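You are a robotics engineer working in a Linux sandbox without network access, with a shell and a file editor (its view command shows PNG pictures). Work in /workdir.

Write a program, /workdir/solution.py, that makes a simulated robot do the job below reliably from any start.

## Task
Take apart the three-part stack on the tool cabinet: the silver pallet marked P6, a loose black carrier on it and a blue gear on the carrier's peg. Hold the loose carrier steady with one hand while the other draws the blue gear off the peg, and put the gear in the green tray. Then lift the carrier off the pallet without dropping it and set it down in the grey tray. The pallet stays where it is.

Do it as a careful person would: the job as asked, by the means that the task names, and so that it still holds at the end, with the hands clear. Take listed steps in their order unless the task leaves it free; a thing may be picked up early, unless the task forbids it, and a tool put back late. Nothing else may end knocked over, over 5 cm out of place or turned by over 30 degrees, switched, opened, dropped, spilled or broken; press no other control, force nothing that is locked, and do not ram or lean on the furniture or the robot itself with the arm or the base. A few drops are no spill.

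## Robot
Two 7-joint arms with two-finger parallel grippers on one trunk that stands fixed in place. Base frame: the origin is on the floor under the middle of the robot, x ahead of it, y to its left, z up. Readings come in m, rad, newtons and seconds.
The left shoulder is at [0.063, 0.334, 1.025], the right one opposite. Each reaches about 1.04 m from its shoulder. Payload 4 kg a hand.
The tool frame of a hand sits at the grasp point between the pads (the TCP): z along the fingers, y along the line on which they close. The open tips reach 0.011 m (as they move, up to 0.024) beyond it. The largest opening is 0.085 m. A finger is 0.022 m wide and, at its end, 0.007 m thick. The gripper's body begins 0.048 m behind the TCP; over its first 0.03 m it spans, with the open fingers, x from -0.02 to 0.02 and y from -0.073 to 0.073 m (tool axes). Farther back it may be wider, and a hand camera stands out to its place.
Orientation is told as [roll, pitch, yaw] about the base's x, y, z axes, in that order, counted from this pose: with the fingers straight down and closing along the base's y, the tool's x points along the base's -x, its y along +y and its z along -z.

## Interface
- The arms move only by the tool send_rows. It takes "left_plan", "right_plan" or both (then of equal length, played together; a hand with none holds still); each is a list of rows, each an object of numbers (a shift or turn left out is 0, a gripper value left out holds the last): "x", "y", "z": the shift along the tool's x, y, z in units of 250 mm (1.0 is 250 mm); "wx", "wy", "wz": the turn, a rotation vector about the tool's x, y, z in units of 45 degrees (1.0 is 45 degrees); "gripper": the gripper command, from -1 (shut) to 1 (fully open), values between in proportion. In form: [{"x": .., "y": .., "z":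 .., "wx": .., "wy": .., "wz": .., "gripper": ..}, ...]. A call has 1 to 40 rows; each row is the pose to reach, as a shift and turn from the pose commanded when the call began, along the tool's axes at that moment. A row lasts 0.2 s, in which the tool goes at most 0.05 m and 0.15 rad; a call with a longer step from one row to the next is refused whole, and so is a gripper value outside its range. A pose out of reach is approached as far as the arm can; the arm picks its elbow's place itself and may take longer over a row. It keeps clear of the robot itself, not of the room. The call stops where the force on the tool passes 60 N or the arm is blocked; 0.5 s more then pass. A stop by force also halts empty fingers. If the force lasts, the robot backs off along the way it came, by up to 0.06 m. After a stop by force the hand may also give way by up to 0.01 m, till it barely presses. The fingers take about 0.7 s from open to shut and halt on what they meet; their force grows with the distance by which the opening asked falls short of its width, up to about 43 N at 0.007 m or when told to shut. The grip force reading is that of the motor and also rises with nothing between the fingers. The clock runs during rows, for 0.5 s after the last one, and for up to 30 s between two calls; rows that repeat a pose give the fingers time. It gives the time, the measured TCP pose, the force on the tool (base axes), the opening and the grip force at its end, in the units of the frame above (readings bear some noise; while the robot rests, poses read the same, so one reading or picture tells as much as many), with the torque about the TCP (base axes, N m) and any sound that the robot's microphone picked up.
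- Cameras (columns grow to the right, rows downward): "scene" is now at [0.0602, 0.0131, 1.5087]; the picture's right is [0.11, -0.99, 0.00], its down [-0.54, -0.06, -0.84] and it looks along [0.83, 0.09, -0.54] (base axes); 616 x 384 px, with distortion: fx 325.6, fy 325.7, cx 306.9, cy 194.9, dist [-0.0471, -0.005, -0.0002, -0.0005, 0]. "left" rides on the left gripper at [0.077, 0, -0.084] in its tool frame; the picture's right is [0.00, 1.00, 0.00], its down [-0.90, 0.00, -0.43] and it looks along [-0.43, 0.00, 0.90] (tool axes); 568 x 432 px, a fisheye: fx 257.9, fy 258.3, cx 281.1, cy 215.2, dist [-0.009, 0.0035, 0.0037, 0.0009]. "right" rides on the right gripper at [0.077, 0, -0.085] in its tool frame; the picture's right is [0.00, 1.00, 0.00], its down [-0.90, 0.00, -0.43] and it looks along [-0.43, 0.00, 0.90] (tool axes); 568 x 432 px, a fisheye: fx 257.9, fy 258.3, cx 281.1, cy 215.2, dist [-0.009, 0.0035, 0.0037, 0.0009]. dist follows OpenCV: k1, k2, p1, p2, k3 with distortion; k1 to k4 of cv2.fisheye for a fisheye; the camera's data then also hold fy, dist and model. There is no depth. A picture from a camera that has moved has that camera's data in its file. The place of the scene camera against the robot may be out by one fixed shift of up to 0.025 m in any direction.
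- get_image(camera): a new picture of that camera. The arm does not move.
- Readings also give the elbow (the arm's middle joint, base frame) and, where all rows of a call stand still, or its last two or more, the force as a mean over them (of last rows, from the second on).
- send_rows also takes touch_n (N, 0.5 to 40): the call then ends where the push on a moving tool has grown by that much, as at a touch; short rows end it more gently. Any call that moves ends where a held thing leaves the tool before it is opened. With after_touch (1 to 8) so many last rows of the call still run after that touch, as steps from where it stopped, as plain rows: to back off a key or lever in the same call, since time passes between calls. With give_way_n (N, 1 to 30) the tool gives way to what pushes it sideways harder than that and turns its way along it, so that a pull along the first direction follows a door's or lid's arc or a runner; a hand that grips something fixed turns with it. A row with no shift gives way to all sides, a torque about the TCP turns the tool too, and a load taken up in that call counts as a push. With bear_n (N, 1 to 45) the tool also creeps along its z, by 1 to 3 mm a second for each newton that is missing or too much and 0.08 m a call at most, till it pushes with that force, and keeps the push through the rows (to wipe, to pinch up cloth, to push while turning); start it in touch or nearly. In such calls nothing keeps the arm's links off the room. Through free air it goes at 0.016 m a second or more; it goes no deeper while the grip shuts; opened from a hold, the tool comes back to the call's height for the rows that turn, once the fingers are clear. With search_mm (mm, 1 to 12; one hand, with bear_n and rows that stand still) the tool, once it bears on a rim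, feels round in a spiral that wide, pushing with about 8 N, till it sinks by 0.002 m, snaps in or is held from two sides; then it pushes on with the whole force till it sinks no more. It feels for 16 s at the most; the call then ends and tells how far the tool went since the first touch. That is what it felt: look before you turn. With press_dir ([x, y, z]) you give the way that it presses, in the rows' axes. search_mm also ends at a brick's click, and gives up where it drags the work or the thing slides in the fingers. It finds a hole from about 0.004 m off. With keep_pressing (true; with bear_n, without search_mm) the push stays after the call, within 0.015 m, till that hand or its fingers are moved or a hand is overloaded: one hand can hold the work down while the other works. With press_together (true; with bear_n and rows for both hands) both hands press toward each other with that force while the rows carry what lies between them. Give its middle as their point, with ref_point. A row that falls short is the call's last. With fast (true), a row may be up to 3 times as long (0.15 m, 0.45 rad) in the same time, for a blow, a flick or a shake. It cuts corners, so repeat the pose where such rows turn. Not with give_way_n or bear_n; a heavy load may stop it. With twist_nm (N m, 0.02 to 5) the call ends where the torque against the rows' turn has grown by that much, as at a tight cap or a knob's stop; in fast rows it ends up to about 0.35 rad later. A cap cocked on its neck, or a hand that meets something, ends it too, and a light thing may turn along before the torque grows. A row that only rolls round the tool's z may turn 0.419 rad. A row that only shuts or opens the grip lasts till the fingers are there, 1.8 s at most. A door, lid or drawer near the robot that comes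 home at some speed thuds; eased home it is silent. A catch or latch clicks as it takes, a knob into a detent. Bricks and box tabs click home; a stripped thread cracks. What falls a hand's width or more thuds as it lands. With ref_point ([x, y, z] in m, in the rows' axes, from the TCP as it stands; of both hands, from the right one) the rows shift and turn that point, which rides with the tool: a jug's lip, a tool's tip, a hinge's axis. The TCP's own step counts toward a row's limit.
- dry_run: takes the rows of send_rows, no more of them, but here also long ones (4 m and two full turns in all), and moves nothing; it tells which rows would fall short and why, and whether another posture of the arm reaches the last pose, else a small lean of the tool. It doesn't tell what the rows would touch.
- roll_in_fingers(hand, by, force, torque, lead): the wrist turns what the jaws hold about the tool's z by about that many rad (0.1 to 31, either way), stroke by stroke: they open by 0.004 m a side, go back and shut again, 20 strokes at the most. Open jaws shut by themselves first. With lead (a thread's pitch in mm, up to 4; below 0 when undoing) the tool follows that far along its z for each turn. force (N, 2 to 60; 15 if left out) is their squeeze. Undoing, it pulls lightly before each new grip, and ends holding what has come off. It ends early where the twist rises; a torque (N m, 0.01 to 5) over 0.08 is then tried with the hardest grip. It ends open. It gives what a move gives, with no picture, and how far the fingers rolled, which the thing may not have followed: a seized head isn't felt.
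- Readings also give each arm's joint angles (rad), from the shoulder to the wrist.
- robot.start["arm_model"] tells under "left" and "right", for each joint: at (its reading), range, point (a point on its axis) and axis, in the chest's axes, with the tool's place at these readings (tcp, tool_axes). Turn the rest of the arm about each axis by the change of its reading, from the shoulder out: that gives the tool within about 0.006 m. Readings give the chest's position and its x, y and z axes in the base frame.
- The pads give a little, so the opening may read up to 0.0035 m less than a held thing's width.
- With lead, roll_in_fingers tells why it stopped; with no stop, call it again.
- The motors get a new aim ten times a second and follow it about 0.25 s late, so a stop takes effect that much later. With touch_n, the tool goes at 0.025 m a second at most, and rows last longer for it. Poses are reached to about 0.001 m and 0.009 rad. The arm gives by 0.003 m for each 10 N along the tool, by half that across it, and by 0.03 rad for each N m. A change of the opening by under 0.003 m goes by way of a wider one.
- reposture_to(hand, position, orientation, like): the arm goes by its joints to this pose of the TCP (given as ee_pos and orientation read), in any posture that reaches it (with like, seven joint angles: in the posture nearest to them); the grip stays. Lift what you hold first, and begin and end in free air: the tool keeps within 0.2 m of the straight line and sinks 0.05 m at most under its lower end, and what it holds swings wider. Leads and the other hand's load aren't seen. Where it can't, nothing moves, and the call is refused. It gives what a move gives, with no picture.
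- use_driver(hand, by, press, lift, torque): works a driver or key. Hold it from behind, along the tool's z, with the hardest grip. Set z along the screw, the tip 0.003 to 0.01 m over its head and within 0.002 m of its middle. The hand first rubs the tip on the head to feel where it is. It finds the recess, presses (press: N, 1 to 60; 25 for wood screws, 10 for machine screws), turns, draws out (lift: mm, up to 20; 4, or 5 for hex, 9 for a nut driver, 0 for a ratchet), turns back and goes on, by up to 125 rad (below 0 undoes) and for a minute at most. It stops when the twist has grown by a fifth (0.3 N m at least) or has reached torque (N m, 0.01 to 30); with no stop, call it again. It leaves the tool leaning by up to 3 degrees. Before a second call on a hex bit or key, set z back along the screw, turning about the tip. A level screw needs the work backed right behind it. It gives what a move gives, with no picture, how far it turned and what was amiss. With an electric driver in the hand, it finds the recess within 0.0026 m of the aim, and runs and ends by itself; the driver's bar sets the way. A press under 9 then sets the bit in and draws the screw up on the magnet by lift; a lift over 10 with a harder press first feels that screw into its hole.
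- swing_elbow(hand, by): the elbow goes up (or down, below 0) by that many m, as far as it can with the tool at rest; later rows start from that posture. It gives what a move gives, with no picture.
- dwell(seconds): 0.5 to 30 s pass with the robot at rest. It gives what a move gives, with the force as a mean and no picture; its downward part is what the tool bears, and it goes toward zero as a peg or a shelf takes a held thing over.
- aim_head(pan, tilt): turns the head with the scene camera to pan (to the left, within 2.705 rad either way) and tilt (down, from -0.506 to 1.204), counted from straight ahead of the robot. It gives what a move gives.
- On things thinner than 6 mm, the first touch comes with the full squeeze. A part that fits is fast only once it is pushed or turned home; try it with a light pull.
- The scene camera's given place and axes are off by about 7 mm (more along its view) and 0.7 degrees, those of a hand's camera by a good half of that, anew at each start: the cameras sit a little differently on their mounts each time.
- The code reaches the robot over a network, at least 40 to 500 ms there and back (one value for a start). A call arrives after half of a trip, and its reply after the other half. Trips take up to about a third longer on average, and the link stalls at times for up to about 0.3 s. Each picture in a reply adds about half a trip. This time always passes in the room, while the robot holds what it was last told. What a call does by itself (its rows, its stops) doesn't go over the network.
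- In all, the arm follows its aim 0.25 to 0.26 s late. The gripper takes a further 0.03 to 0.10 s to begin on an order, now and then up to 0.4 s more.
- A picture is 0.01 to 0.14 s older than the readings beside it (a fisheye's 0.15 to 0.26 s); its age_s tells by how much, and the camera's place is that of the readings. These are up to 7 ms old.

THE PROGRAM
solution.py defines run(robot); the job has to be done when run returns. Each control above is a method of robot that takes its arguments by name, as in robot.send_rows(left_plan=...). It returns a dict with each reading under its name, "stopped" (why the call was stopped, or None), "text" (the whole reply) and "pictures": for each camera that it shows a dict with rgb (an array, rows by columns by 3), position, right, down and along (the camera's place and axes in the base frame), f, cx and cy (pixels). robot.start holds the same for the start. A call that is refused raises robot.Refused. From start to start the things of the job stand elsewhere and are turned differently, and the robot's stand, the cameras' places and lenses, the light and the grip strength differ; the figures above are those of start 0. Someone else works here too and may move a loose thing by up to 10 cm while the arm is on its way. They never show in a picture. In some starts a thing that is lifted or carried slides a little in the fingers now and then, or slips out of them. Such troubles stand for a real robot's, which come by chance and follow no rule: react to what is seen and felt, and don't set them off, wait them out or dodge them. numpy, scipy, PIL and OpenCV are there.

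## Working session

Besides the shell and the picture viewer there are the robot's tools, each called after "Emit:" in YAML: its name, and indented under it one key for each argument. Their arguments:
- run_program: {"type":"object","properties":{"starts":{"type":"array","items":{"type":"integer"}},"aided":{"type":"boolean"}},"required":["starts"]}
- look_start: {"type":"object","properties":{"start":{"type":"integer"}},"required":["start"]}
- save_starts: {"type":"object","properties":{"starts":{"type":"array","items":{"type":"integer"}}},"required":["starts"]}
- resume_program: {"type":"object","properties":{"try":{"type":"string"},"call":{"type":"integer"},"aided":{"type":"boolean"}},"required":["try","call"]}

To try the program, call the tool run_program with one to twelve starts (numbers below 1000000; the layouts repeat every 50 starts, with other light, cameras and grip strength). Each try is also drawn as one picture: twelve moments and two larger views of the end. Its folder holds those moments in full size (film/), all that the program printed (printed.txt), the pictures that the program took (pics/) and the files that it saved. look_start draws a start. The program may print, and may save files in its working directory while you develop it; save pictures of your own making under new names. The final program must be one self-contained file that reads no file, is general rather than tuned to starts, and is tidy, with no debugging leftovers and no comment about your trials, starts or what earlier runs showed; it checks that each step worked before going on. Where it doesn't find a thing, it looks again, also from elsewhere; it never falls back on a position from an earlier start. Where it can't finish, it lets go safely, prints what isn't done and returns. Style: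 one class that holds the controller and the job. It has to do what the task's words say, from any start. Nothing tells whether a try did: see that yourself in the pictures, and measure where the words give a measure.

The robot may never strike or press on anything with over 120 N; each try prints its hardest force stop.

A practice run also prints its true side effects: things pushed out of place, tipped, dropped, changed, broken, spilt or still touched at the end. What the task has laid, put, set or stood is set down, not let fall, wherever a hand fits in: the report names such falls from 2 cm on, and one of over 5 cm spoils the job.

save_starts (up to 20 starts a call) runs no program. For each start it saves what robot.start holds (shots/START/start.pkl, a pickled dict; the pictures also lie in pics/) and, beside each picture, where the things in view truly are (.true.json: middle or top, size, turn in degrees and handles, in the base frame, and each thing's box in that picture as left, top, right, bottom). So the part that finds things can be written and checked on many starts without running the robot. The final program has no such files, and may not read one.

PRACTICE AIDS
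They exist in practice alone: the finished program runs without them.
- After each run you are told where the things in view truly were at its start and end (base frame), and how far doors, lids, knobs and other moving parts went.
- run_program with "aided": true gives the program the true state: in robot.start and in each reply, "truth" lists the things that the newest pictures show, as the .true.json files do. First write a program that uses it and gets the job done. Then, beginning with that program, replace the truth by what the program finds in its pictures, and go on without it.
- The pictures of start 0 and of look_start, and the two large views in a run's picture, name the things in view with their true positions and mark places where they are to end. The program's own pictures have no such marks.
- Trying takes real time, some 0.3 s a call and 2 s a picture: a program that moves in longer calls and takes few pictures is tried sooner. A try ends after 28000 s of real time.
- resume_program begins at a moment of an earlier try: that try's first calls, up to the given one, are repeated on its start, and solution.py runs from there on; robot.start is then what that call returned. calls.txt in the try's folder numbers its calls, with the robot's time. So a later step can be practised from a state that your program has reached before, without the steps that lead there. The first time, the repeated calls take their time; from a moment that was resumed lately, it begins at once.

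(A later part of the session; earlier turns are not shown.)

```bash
            if missing and self.load[hand] is None:
                self.go(hand, self.aim[hand][0] + [0.05, -0.15 * self.SIDE[hand], 0.05], self.lean(0.0, 60 * DEG))
                view = self.snap(hand)
                missing -= {name for name in sorted(missing) if self.locate(view, name)}
                self.withdraw(hand)
        if missing - self.found:
            raise self.Trouble('not found: ' + ', '.join(sorted(missing)))
        if not self.hand_for:
            hand = 'left' if self.place('green')[0][1] > self.place('grey')[0][1] else 'right'
            self.hand_for = {'gear': hand, 'carrier': self.OTHER[hand]}

    def study_stack(self):
        """Look at the stack with the wrist rolled either way, which tells how the hand's camera sits."""
        hand = self.hand_for['carrier']
        for roll in (-35 * DEG, 35 * DEG):
            self.go(hand, *self.view_pose(hand, self.place('pallet')[0], roll=roll), self.OPEN)
            view = self.snap(hand)
            self.locate(view, 'green')
            self.locate(view, 'grey')
            if not self.locate(view, 'pallet'):
                raise self.Trouble('the stack is not where it was seen')
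        if self.sight_gear(view, self.seat()) is None:
            self.gear = self.seat()
            raise self.Trouble('the gear does not show on the peg')

    def seat(self):
        """Where the gear's middle is while it sits on the peg."""
        return self.place('carrier', self.PLATE_THICK + self.GEAR_HEIGHT / 2)[0]

    def find_gear(self):
        """Place the gear by sights from two sides."""
        hand, sights = self.hand_for['gear'], []
        guess = self.seat() if self.gear is None else self.gear
        if not self.pinching and (sight := self.sight_gear(self.snap('scene'), guess)):
            guess = self.triangulate([sight], guess)
        for swing in (-22, 22, 0, -45, 45):
            if self.move(hand, *self.view_pose(hand, guess, swing * DEG * self.SIDE[hand]), self.OPEN):
                view = self.snap(hand)
                self.locate(view, 'green')
                if sight := self.sight_gear(view, guess):
                    sights.append(sight)
                    guess = self.triangulate(sights, guess)
            if len(sights) == 2:
                self.gear = None if np.linalg.norm(guess - self.seat()) < 0.008 else guess
                return
        raise self.Trouble('the gear is not to be seen')

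    def find_carrier(self):
        """Place the carrier by two looks that agree."""
        hand, places = self.hand_for['carrier'], []
        for swing in (-22, 22, 0, -45, 45):
            if self.move(hand, *self.view_pose(hand, self.place('carrier')[0], swing * DEG), self.OPEN):
                view = self.snap(hand)
                self.locate(view, 'grey')
                if self.locate(view, 'carrier'):
                    places.append(self.place('carrier')[0])
            if len(places) > 1 and np.linalg.norm(places[-1] - places[-2]) < 0.012:
                return
        raise self.Trouble('the carrier is not to be seen')

    def in_tray(self, part):
        """Whether a part, as last found, lies in its tray."""
        if self.load[self.hand_for[part]] or (part == 'gear' and self.gear is None):
            return False
        middle, frame = self.place(self.TRAY_FOR[part])
        point = self.gear if part == 'gear' else self.place('carrier')[0]
        local = (point - middle) @ frame
        return (np.abs(local[:2]) < np.subtract(self.TRAY_INNER, 0.008)).all() and local[2] < 0.048

    def correct(self, hand, spot, name):
        """Shift a planned pose by a new look at the thing it is meant for; tell whether that was seen."""
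        before, faced = self.place(name)
        if not (self.look(hand, name) or self.look('scene', name)):
            return False
        after, faces = self.place(name)
        if np.linalg.norm(after - before) > 0.012 or np.linalg.norm(np.cross(faced[:, 0], faces[:, 0])) > 0.07:
            raise self.Trouble(f'the {name} has moved' if name == 'carrier' else f'the {name} tray has moved')
        spot.position = spot.position + after - before
        return True

    def close_in(self, hand, spot, name, heights, width=None):
        """Come down over a planned pose by stages, with a look from each, if need be from farther back."""
        for height in heights:
            position, axes = self.over(hand, spot, height)
            self.go(hand, position, axes, width, step=0.03)
            if not self.correct(hand, spot, name):
                self.go(hand, position + self.turn(spot.heading) @ [-0.09, 0, 0.05], axes, step=0.03)
                if not self.correct(hand, spot, name):
                    raise self.Trouble(f'lost sight of the {name} one')
                self.go(hand, *self.over(hand, spot, height), step=0.03)

    # ----------------------------------------------------------------------- job

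    def hold_carrier(self):
        """Pinch the carrier's near tab, with the finger tips just off the pallet."""
        hand = self.hand_for['carrier']
        self.study_stack()
        middle, frame = self.place('carrier')
        ahead = frame[:, 0] * np.sign(frame[0, 0])
        tab = self.spot(None, np.arctan2(ahead[1], ahead[0]), 76 * DEG)
        axes = self.lean(tab.heading, tab.tilt)
        tab.position = middle - 0.049 * ahead - axes @ [-0.011, 0, self.tip_reach(2 * self.TAB_HALF[1])]
        self.swing(hand, tab.position - 0.05 * ahead + 0.14 * UP, axes, self.WRIST_LOW)
        self.close_in(hand, tab, 'carrier', (0.12, 0.05), 0.048)
        self.go(hand, *self.over(hand, tab, 0.025), step=0.015)
        if not 0 < self.feel(hand, *self.over(hand, tab, -0.006), 0.013) < 0.0105:
            raise self.Trouble('the finger tips did not meet the pallet beside the tab')
        self.go(hand, np.append(tab.position[:2], self.pose(hand)[0][2] + 0.0008), axes)
        if abs(self.grip(hand, 0.0) - 2 * self.TAB_HALF[1]) > 0.005:
            raise self.Trouble("the fingers did not close on the carrier's tab")
        self.pinching = True

    def grasp(self, pick, narrowest):
        """Lower the open hand round a part, grip it and lift it straight up."""
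        hand = self.hand_for[pick.part]
        self.go(hand, *self.over(hand, pick, 0.035), step=0.015)
        if self.feel(hand, *self.over(hand, pick, 0.0), 0.006) > 0.006:
            raise self.Trouble(f'the fingers met something on the way down to the {pick.part}')
        width = self.grip(hand, 0.0)
        self.carrier_seated = self.carrier_seated and pick.part != 'carrier'
        if not narrowest < width < pick.width + 0.008:
            raise self.Trouble(f'the fingers did not close on the {pick.part}')
        pick.width, self.load[hand] = width, pick
        if pick.part == 'gear':
            self.gear = pick.position
        self.go(hand, *self.over(hand, pick, 0.03), step=0.005)
        self.rise(hand, self.TRAY_RIM + 0.024 + pick.depth)

    def draw_gear(self):
        """Draw the gear off the peg, coming from the side so as to miss the hand that holds the carrier."""
        hand = self.hand_for['gear']
        if not self.pinching:
            self.withdraw(hand)
            self.hold_carrier()
        seat, way = self.place('carrier', self.PLATE_THICK)[0], self.aim[self.OTHER[hand]][1][:, 2]
        heading = np.arctan2(way[1], way[0]) - 45 * DEG * self.SIDE[hand]
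        grasps = [self.spot(seat + 0.033 * UP, heading, tilt, depth=0.033, cost=0.002 * tilt)
                  for tilt in np.arange(26, 53, 2) * DEG]
        gear = self.cylinder(self.GEAR_RADIUS, 0, self.GEAR_HEIGHT) + seat
        pick = self.plan_pick('gear', grasps, [gear], 2 * self.GEAR_RADIUS, self.OPEN)
        self.close_in(hand, pick, 'carrier', (0.11, 0.055), pick.gape)
        if abs(self.width(self.OTHER[hand]) - 2 * self.TAB_HALF[1]) > 0.005:
            raise self.Trouble('the carrier is no longer held')
        self.grasp(pick, 0.055)

    def pick_up_gear(self):
        """Grasp the gear where it has come to lie, whichever way up."""
        hand = self.hand_for['gear']
        grasps = [self.spot(self.gear + raised * UP, self.heading(hand, self.gear) + swing, tilt,
                            depth=self.GEAR_HEIGHT / 2 + raised, cost=0.002 * (swing ** 2 + tilt) + 0.3 * (raised - 0.009))
                  for raised, swing, tilt in product((0.009, 0.016, 0.022), np.arange(-80, 81, 10) * DEG,
                                                     np.arange(14, 55, 8) * DEG)]
        gear = self.cylinder(self.GEAR_RADIUS + 0.003, -self.GEAR_RADIUS, self.GEAR_RADIUS) + self.gear
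        pick = self.plan_pick('gear', grasps, [gear], 2 * self.GEAR_RADIUS, self.OPEN)
        self.go(hand, *self.over(hand, pick, 0.1), pick.gape)
        self.grasp(pick, 0.03)

    def lift_carrier(self):
        """Grasp the carrier by its peg and lift it off what it lies on."""
        hand = self.hand_for['carrier']
        middle, frame = self.place('carrier')
        slant = frame @ self.turn(-self.state[self.SLOT['carrier']][2])
        corner, grasps = [-0.011, 0, self.tip_reach(2 * self.PEG_RADIUS)], []
        for swing, tilt in product(np.arange(-60, 61, 12) * DEG, np.arange(22, 55, 4) * DEG):
            heading = self.heading(hand, middle) + swing
            offset = (self.PLATE_THICK + 0.002) * UP - self.lean(heading, tilt) @ corner
            grasps.append(self.spot(middle + slant @ offset, heading, tilt, slant, depth=offset[2],
                                    cost=0.002 * (swing ** 2 + tilt)))
        lumps = [self.prism(self.box(*half), 0, self.PLATE_THICK) for half in (self.PLATE_HALF, self.TAB_HALF)]
        lumps.append(self.cylinder(self.PEG_RADIUS, self.PLATE_THICK, self.PLATE_THICK + self.PEG_LENGTH))
        pick = self.plan_pick('carrier', grasps, [lump @ frame.T + middle for lump in lumps], 2 * self.PEG_RADIUS, 0.042)
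        self.close_in(hand, pick, 'carrier', (0.1, 0.05), pick.gape)
        self.grasp(pick, 0.012)

    def let_go(self, hand):
        self.unload(hand)
        self.grip(hand, self.width(hand) + self.RELEASE)

    def deliver(self, hand):
        """Set a hand's load down in its tray."""
        load = self.load[hand]
        tray = self.TRAY_FOR[load.part]
        drop = self.plan_drop(hand, load)
        if drop is None:
            raise self.Trouble(f'the {hand} hand has no way into the {tray} tray')
        self.close_in(hand, drop, tray, [drop.hover])
        self.go(hand, *self.over(hand, drop, drop.hover), step=0.03)
        if self.feel(hand, *self.over(hand, drop, -0.005), 0.016 + drop.early) > 0.028 + drop.early:
            raise self.Trouble(f'the {load.part} met something on the way down into the {tray} tray')
        self.let_go(hand)
        self.go(hand, *self.over(hand, drop, drop.hover), step=0.015)

    def regroup(self):
        """Get the hands off the things and see afresh where those stand."""
        for hand, load in self.load.items():
            if load:
                self.rise(hand, self.TRAY_RIM + 0.03 + load.depth)
        for hand, load in self.load.items():
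            if not load:
                self.withdraw(hand)
        self.survey()

    def bring(self, part):
        """Get a part into its tray and see it lie there, starting over from a fresh look after any trouble."""
        find = self.find_gear if part == 'gear' else self.find_carrier
        for attempt in range(self.TRIES):
            try:
                if attempt or part == 'gear':
                    self.regroup()
                hand = self.hand_for[part]
                if not self.load[hand]:
                    if part == 'carrier' or self.gear is not None:
                        find()
                    if self.in_tray(part):
                        return
                    if part == 'carrier':
                        self.lift_carrier()
                    elif self.gear is None:
                        self.draw_gear()
                    else:
                        self.pick_up_gear()
                self.deliver(hand)
                find()
                if self.in_tray(part):
                    return
                print(f'Trying again: the {part} does not lie in the {self.TRAY_FOR[part]} tray.')
            except (self.Trouble, self.robot.Refused) as trouble:
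                print(f'Trying again: {trouble}.')
        raise self.Trouble(f'the {part} could not be brought into its tray')

    def stand_down(self, hand):
        """Put back what a hand still holds, and withdraw it."""
        load = self.load[hand]
        try:
            if load:
                self.rise(hand, self.TRAY_RIM + 0.03 + load.depth)
                self.move(hand, *self.over(hand, load, max(self.aim[hand][0][2] - load.position[2], 0.04)), step=0.03)
                position, axes = self.aim[hand]
                self.feel(hand, np.append(position[:2], self.state[0] + load.depth - 0.005), axes, 0.07)
                self.let_go(hand)
            self.withdraw(hand)
        except (self.Trouble, self.robot.Refused) as trouble:
            print(f'The {hand} hand is not clear: {trouble}.')

    def work(self):
        todo = list(self.TRAY_FOR)
        try:
            while todo:
                self.bring(todo[0])
                for hand in self.SIDE:
                    self.stand_down(hand)
                todo.pop(0)
        except self.Trouble as trouble:
            print(f'Giving up: {trouble}.')
            for hand in self.SIDE:
                self.stand_down(hand)
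        for part in todo:
            print(f'Not done: the {part} is not in the {self.TRAY_FOR[part]} tray.')
        if not todo:
            print('Done: the gear lies in the green tray and the carrier in the grey one.')


def run(robot):
    StackJob(robot).work()
E
cat > dev/tail.py <<'E'


import pickle, time, traceback
FAULTS = None
class Rec:
    def __init__(self, robot):
        self.r, self.start, self.Refused, self.log = robot, robot.start, robot.Refused, [('start', {}, robot.start)]
    def __getattr__(self, name):
        def f(**kw):
            try:
                rep = getattr(self.r, name)(**kw)
            except self.Refused as e:
                self.log.append((name, kw, str(e))); OUT.append(f'REFUSED {name} {e}'); raise
            self.log.append((name, kw, rep))
            odd = [l for l in rep['text'].split('\n') if not l.startswith(('clock', 'left_', 'right_', 'chest', 'head pan', 'left joints allow', 'right joints allow', 'truth'))]
            if odd and name != 'get_image': OUT.append(f'  [{len(self.log)-1} {rep["clock"]}] {name} {" | ".join(odd)[:260]}')
            return rep
        return f
OUT, EV, JOB = [], [], []
_print = print
def print(*a):
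    OUT.append(f'[{len(JOB[0].robot.log)-1}] ' + ' '.join(str(round(float(v), 4)) if isinstance(v, float) else str(v) for v in a))
def wrap(name, before=None, after=None):
    old = getattr(StackJob, name)
    def new(self, *a, **k):
        if before: before(self, *a, **k)
        r = old(self, *a, **k)
        if after: after(self, r, *a, **k)
        return r
    setattr(StackJob, name, new)
def keep(self):
    return dict(state=self.state.copy(), cov=self.cov.copy(), load=dict(self.load), gear=self.gear, carrier_seated=self.carrier_seated, found=set(self.found), hand_for=dict(self.hand_for), aim=dict(self.aim), pinching=self.pinching)
wrap('__init__', after=lambda s, r, robot: JOB.append(s))
wrap('snap', after=lambda s, r, camera: EV.append(('snap', len(s.robot.log) - 1, camera, keep(s))))
wrap('locate', after=lambda s, r, view, name: (EV.append(('locate', name, r)), r or print('NOT SEEN', view.camera, name)))
wrap('fit_at', after=lambda s, r, view, name, spot, anew: (r.support > 0.6 or not anew) and print(view.camera, name, f'anew {anew} sup {r.support:.2f} sur {r.surprise:.1f}', np.round(r.state[s.SLOT[name]], 4).tolist()))
wrap('feel', after=lambda s, r, *a: print('feel', r))
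wrap('grip', after=lambda s, r, hand, w: w == 0 and print('width', r))
wrap('plan_pick', after=lambda s, r, *a: print(f'pick {r.part} {r.heading/DEG:.0f}/{r.tilt/DEG:.0f} merit {r.merit*1e3:.1f}'))
wrap('close_in', before=lambda s, hand, d, name, *a: name != 'carrier' and print(f'drop {d.heading/DEG:.0f}/{d.tilt/DEG:.0f} merit {d.merit*1e3:.1f} gap {(0.09+d.early-d.hover)*1e3:.0f}'))
wrap('find_gear', after=lambda s, r: print('gear at', None if s.gear is None else np.round(s.gear, 4).tolist()))
wrap('find_carrier', after=lambda s, r: print('carrier at', np.round(s.place('carrier')[0], 4).tolist(), np.round(s.state[s.SLOT['carrier']][[2, 4, 5]] / DEG).tolist()))

def inject(robot):
    seed = int(abs(robot.start['left_ee_pos'][0]) * 1e4) + int(abs(robot.start['right_ee_pos'][1]) * 1e4) * 7 + int(robot.start['pictures']['scene']['f'] * 100)
    rng = np.random.default_rng(seed + FAULTS.get('seed', 0))
    slips = {part: [rng.uniform(*FAULTS[part])] for part in ('gear', 'carrier') if part in FAULTS}
    old = StackJob.call
    def call(self, control, **kw):
        for hand, load in self.load.items():
            rows = kw.get(hand + '_plan')
            if rows and load and slips.get(load.part):
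                origin, axes = self.aim[hand]
                goal = self.place(self.TRAY_FOR[load.part])[0]
                for k, row in enumerate(rows):
                    p = origin + axes @ np.array([row['x'], row['y'], row['z']]) * 0.25
                    up = p[2] - load.position[2]
                    share = np.linalg.norm((p - load.position)[:2]) / np.linalg.norm((goal - load.position)[:2])
                    s = slips[load.part][0]
                    if (s < 0 and up > -s * 0.1) or (s >= 0 and share > s):
                        slips[load.part].pop()
                        print('INJECT slip', load.part, round(s, 2), np.round(p, 3).tolist())
                        old(self, control, **{hand + '_plan': rows[:k + 1]})
                        old(self, control, **{hand + '_plan': [{'gripper': float(min(1, 2 * (load.width + 0.02) / 0.085 - 1))}]})
                        rep = old(self, control, **{hand + '_plan': [{'gripper': -1.0}]})
                        return dict(rep, stopped='slipped')
        return old(self, control, **kw)
    StackJob.call = call
    def shove(names, when):
        done = []
        def f(self, *a, **k):
            if done or not when(self, *a): return
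            done.append(1); a = rng.uniform(0, 2 * np.pi); d = rng.uniform(0.03, 0.1) * np.array([np.cos(a), np.sin(a), 0]) + [0, 0, rng.uniform(-0.3, 0.3) * (len(names) == 1)]
            print('INJECT move', names, np.round(d, 3).tolist())
            for name in names: self.state[self.SLOT[name]][:3] += d
        return f
    if FAULTS.get('move'):
        wrap('deliver', before=shove(['green'], lambda s, hand: s.load[hand].part == 'gear'))
        wrap('deliver', before=shove(['grey'], lambda s, hand: s.load[hand].part == 'carrier'))
        if rng.random() < 0.5: wrap('study_stack', before=shove(['pallet', 'carrier'], lambda s: True))
        else: wrap('study_stack', after=shove(['pallet', 'carrier'], lambda s, r: True))
        wrap('lift_carrier', before=shove(['pallet', 'carrier'], lambda s: True))
_run = run
def run(robot):
    rec = Rec(robot)
    if FAULTS: inject(robot)
    try:
        _run(rec)
    except Exception:
        OUT.append(traceback.format_exc()); _print(traceback.format_exc()[-300:])
    pickle.dump((rec.log, EV), open('log.pkl', 'wb'))
    open('out.txt', 'w').write('\n'.join(OUT) + '\n')
E
cat > dev/mk.sh <<'E'
#!/bin/bash
cd /workdir; cat dev/job.py dev/tail.py | sed "s/^FAULTS = None/FAULTS = ${1:-None}/" > solution.py; python3 -c "import ast;ast.parse(open('solution.py').read())"
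E
chmod +x dev/mk.sh; cat > dev/summ.py <<'E'
import sys,glob,pickle,re,numpy as np
KEY={'gear carrier':'carrier','12-tooth trial gear':'gear','conveyor pallet':'pallet','passed-parts tray':'green','regrind tray':'grey','10-tooth gear':'white'}
def truth_at(log,i,key):
    for n,k,rep in log[i::-1]:
        if isinstance(rep,dict):
            for t in rep.get('truth',[]):
                if KEY.get(t['name'])==key and 'centre' in t: return t
def summ(d,full=False):
    log,ev=pickle.load(open(d+'/log.pkl','rb')); seen={}; out=[]
    for i,(n,k,rep) in enumerate(log):
        if not isinstance(rep,dict): continue
        for t in rep.get('truth',[]):
            key=KEY.get(t['name'])
            if key and 'centre' in t:
                c=np.array(t['centre'])
                if key in seen and np.linalg.norm(c-seen[key])>0.004 and key not in('gear','carrier'): out.append(f'MOVED[{i}] {key} {seen[key]}->{c} yaw {t["yaw"]} tilt {t["tilt"]}')
                seen[key]=c
    for l in open(d+'/out.txt'):
        l=l.rstrip()
        if not full and re.search(r'sup |force on the tool changed|width 0.03[12]|width 0.06[67]|width 0.01[78]|feel 0.0$|feel 0.00[3-7]|^  File|^    ',l): continue
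        m=re.match(r'\[(\d+)\] (gear|carrier) at \[(.*?)\]',l)
        if m and (t:=truth_at(log,int(m[1]),m[2])):
            p=np.array(eval(m[3]))+[0,0,0.0125*(m[2]=='carrier')]
            l=f"[{m[1]}] {m[2]} err {np.round((p-t['centre'])*1e3).astype(int).tolist()} z {t['centre'][2]} tilt {t['tilt']}"
        out.append(l[:200])
    print(d.split('/')[-1],'|',('\n' if full else '; ').join(out)[:6000 if full else 1300])
if __name__=='__main__':
    for d in sorted(glob.glob('/workdir/runs/%03d_start%s'%(int(sys.argv[1]),sys.argv[2] if len(sys.argv)>2 else '*'))): summ(d,len(sys.argv)>3)
E
dev/mk.sh
```

```text
(no output)
```

Emit:
run_program:
  starts: [3,22,29]
  aided: true

```text
start 3: the program ran to its end; ended at 191 s after 103 calls; force stops 0; side effects: none; picture: runs/012_start3/film.png
truly, at the start (base frame, m): gear carrier middle [0.724, -0.05, 1.01], turned 0.0 degrees; 12-tooth trial gear middle [0.724, -0.05, 1.02], turned 0.0 degrees; regrind tray top [0.812, -0.268, 0.964], turned 60.0 degrees; passed-parts tray middle [0.718, 0.163, 0.995], turned -103.0 degrees; conveyor pallet middle [0.724, -0.05, 0.989], turned 0.0 degrees
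truly, at the end (base frame, m): gear carrier middle [0.817, -0.259, 0.976], turned -17.0 degrees; 12-tooth trial gear middle [0.72, 0.16, 0.982], turned 30.0 degrees; good tray top [0.718, 0.163, 0.964], turned -103.0 degrees; regrind tray top [0.812, -0.268, 0.964], turned 60.0 degrees; passed-parts tray middle [0.718, 0.163, 0.995], turned -103.0 degrees; regrind tray middle [0.812, -0.268, 0.995], turned 60.0 degrees
truly, parts that move: top tool cabinet drawer slides from 0 (shut) to 375 (open) mm: 0 at the start, 0 to 0 on the way, 0 at the end; second tool cabinet drawer slides from 0 (shut) to 375 (open) mm: 0 at the start, 0 to 0 on the way, 0 at the end; third tool cabinet drawer slides from 0 (shut) to 375 (open) mm: 0 at the start, 0 to 0 on the way, 0 at the end

start 22: the program ran to its end; ended at 207 s after 102 calls; force stops 0; side effects: none; picture: runs/012_start22/film.png
truly, at the start (base frame, m): gear carrier middle [0.85, 0.08, 1.01], turned 0.0 degrees; 12-tooth trial gear middle [0.85, 0.08, 1.02], turned 0.0 degrees; good tray top [0.807, 0.277, 0.964], turned 6.0 degrees; regrind tray top [0.839, -0.088, 0.964], turned -93.0 degrees
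truly, at the end (base frame, m): gear carrier middle [0.863, -0.066, 0.976], turned -2.0 degrees; 12-tooth trial gear middle [0.82, 0.261, 0.982], turned -11.0 degrees; good tray top [0.807, 0.277, 0.964], turned 6.0 degrees; regrind tray top [0.839, -0.088, 0.964], turned -93.0 degrees; passed-parts tray middle [0.807, 0.277, 0.995], turned 6.0 degrees
truly, parts that move: top tool cabinet drawer slides from 0 (shut) to 375 (open) mm: 0 at the start, 0 to 0 on the way, 0 at the end; second tool cabinet drawer slides from 0 (shut) to 375 (open) mm: 0 at the start, 0 to 0 on the way, 0 at the end; third tool cabinet drawer slides from 0 (shut) to 375 (open) mm: 0 at the start, 0 to 0 on the way, 0 at the end

start 29: the program ran to its end; ended at 461 s after 206 calls; force stops 0; side effects: none; picture: runs/012_start29/film.png
truly, at the start (base frame, m): gear carrier middle [0.721, -0.05, 1.01], turned 0.0 degrees; 12-tooth trial gear middle [0.721, -0.05, 1.02], turned 0.0 degrees; good tray top [0.748, 0.109, 0.964], turned 178.0 degrees; passed-parts tray middle [0.748, 0.109, 0.995], turned 178.0 degrees
truly, at the end (base frame, m): gear carrier middle [0.739, -0.259, 0.976], turned 12.0 degrees; 12-tooth trial gear middle [0.758, 0.096, 0.982], turned -9.0 degrees; good tray top [0.748, 0.109, 0.964], turned 179.0 degrees; regrind tray top [0.736, -0.258, 0.964], turned -44.0 degrees; regrind tray middle [0.736, -0.258, 0.995], turned -44.0 degrees; passed-parts tray middle [0.748, 0.109, 0.995], turned 179.0 degrees; conveyor pallet middle [0.721, -0.05, 0.989], turned 0.0 degrees
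truly, parts that move: top tool cabinet drawer slides from 0 (shut) to 375 (open) mm: 0 at the start, 0 to 0 on the way, 0 at the end; second tool cabinet drawer slides from 0 (shut) to 375 (open) mm: 0 at the start, 0 to 0 on the way, 0 at the end; third tool cabinet drawer slides from 0 (shut) to 375 (open) mm: 0 at the start, 0 to 0 on the way, 0 at the end
```

```bash
cd /workdir && python3 dev/summ.py 12
```

```text
012_start22 | [12] NOT SEEN right grey; [29] pick gear -45/38 merit 7.9; [40] drop -56/34 merit 9.3 gap -0; [54] gear err [3, 1, 10] z 0.982 tilt 0; [69] carrier err [0, 0, 0] z 1.01 tilt 0; [69] pick carrier 28/42 merit 8.5; [85] drop 26/42 merit 10.0 gap 0; [99] carrier err [-1, 0, 2] z 0.976 tilt 0; [102] Done: the gear lies in the green tray and the carrier in the grey one.
012_start29 | [26] pick gear -45/26 merit 10.9; [37] drop -54/26 merit 11.8 gap -0; [48] NOT SEEN left green; [51] gear err [7, -1, 0] z 0.982 tilt 0; [64] carrier err [0, 1, 0] z 1.01 tilt 0; [64] pick carrier 23/22 merit 11.4; [75] drop 35/22 merit 12.2 gap -0; [86] NOT SEEN right carrier; [89] NOT SEEN right carrier; [92] NOT SEEN right carrier; [95] NOT SEEN right carrier; [98] NOT SEEN right carrier; [98] Trying again: the carrier is not to be seen.; [107] NOT SEEN right carrier; [110] NOT SEEN right carrier; [113] NOT SEEN right carrier; [116] NOT SEEN right carrier; [119] NOT SEEN right carrier; [119] Trying again: the carrier is not to be seen.; [128] NOT SEEN right carrier; [131] NOT SEEN right carrier; [134] NOT SEEN right carrier; [137] NOT SEEN right carrier; [140] NOT SEEN right carrier; [140] Trying again: the carrier is not to be seen.; [149] NOT SEEN right carrier; [152] NOT SEEN right carrier; [155] NOT SEEN right carrier; [158] NOT SEEN right carrier; [161] NOT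 SEEN right carrier; [161] Trying again: the carrier is not to be seen.; [170] NOT SEEN right carrier; [173] NOT SEEN right carrier; [176] NOT SEEN right carrier; [179] NOT SEEN right carrier; [182] NOT SEEN right carrier; [182] Trying again: the carrier is not to be seen.; [191] NOT SEEN right carrier; [194] NOT SEEN r
012_start3 | [28] pick gear -45/26 merit 12.4; [39] drop -15/26 merit 13.4 gap -0; [62] gear err [0, -1, 11] z 0.982 tilt 0; [75] carrier err [0, 0, 0] z 1.01 tilt 0; [75] pick carrier 23/22 merit 12.1; [86] drop 5/22 merit 12.9 gap -0; [100] carrier err [-1, -1, 3] z 0.976 tilt 0; [103] Done: the gear lies in the green tray and the carrier in the grey one.
```

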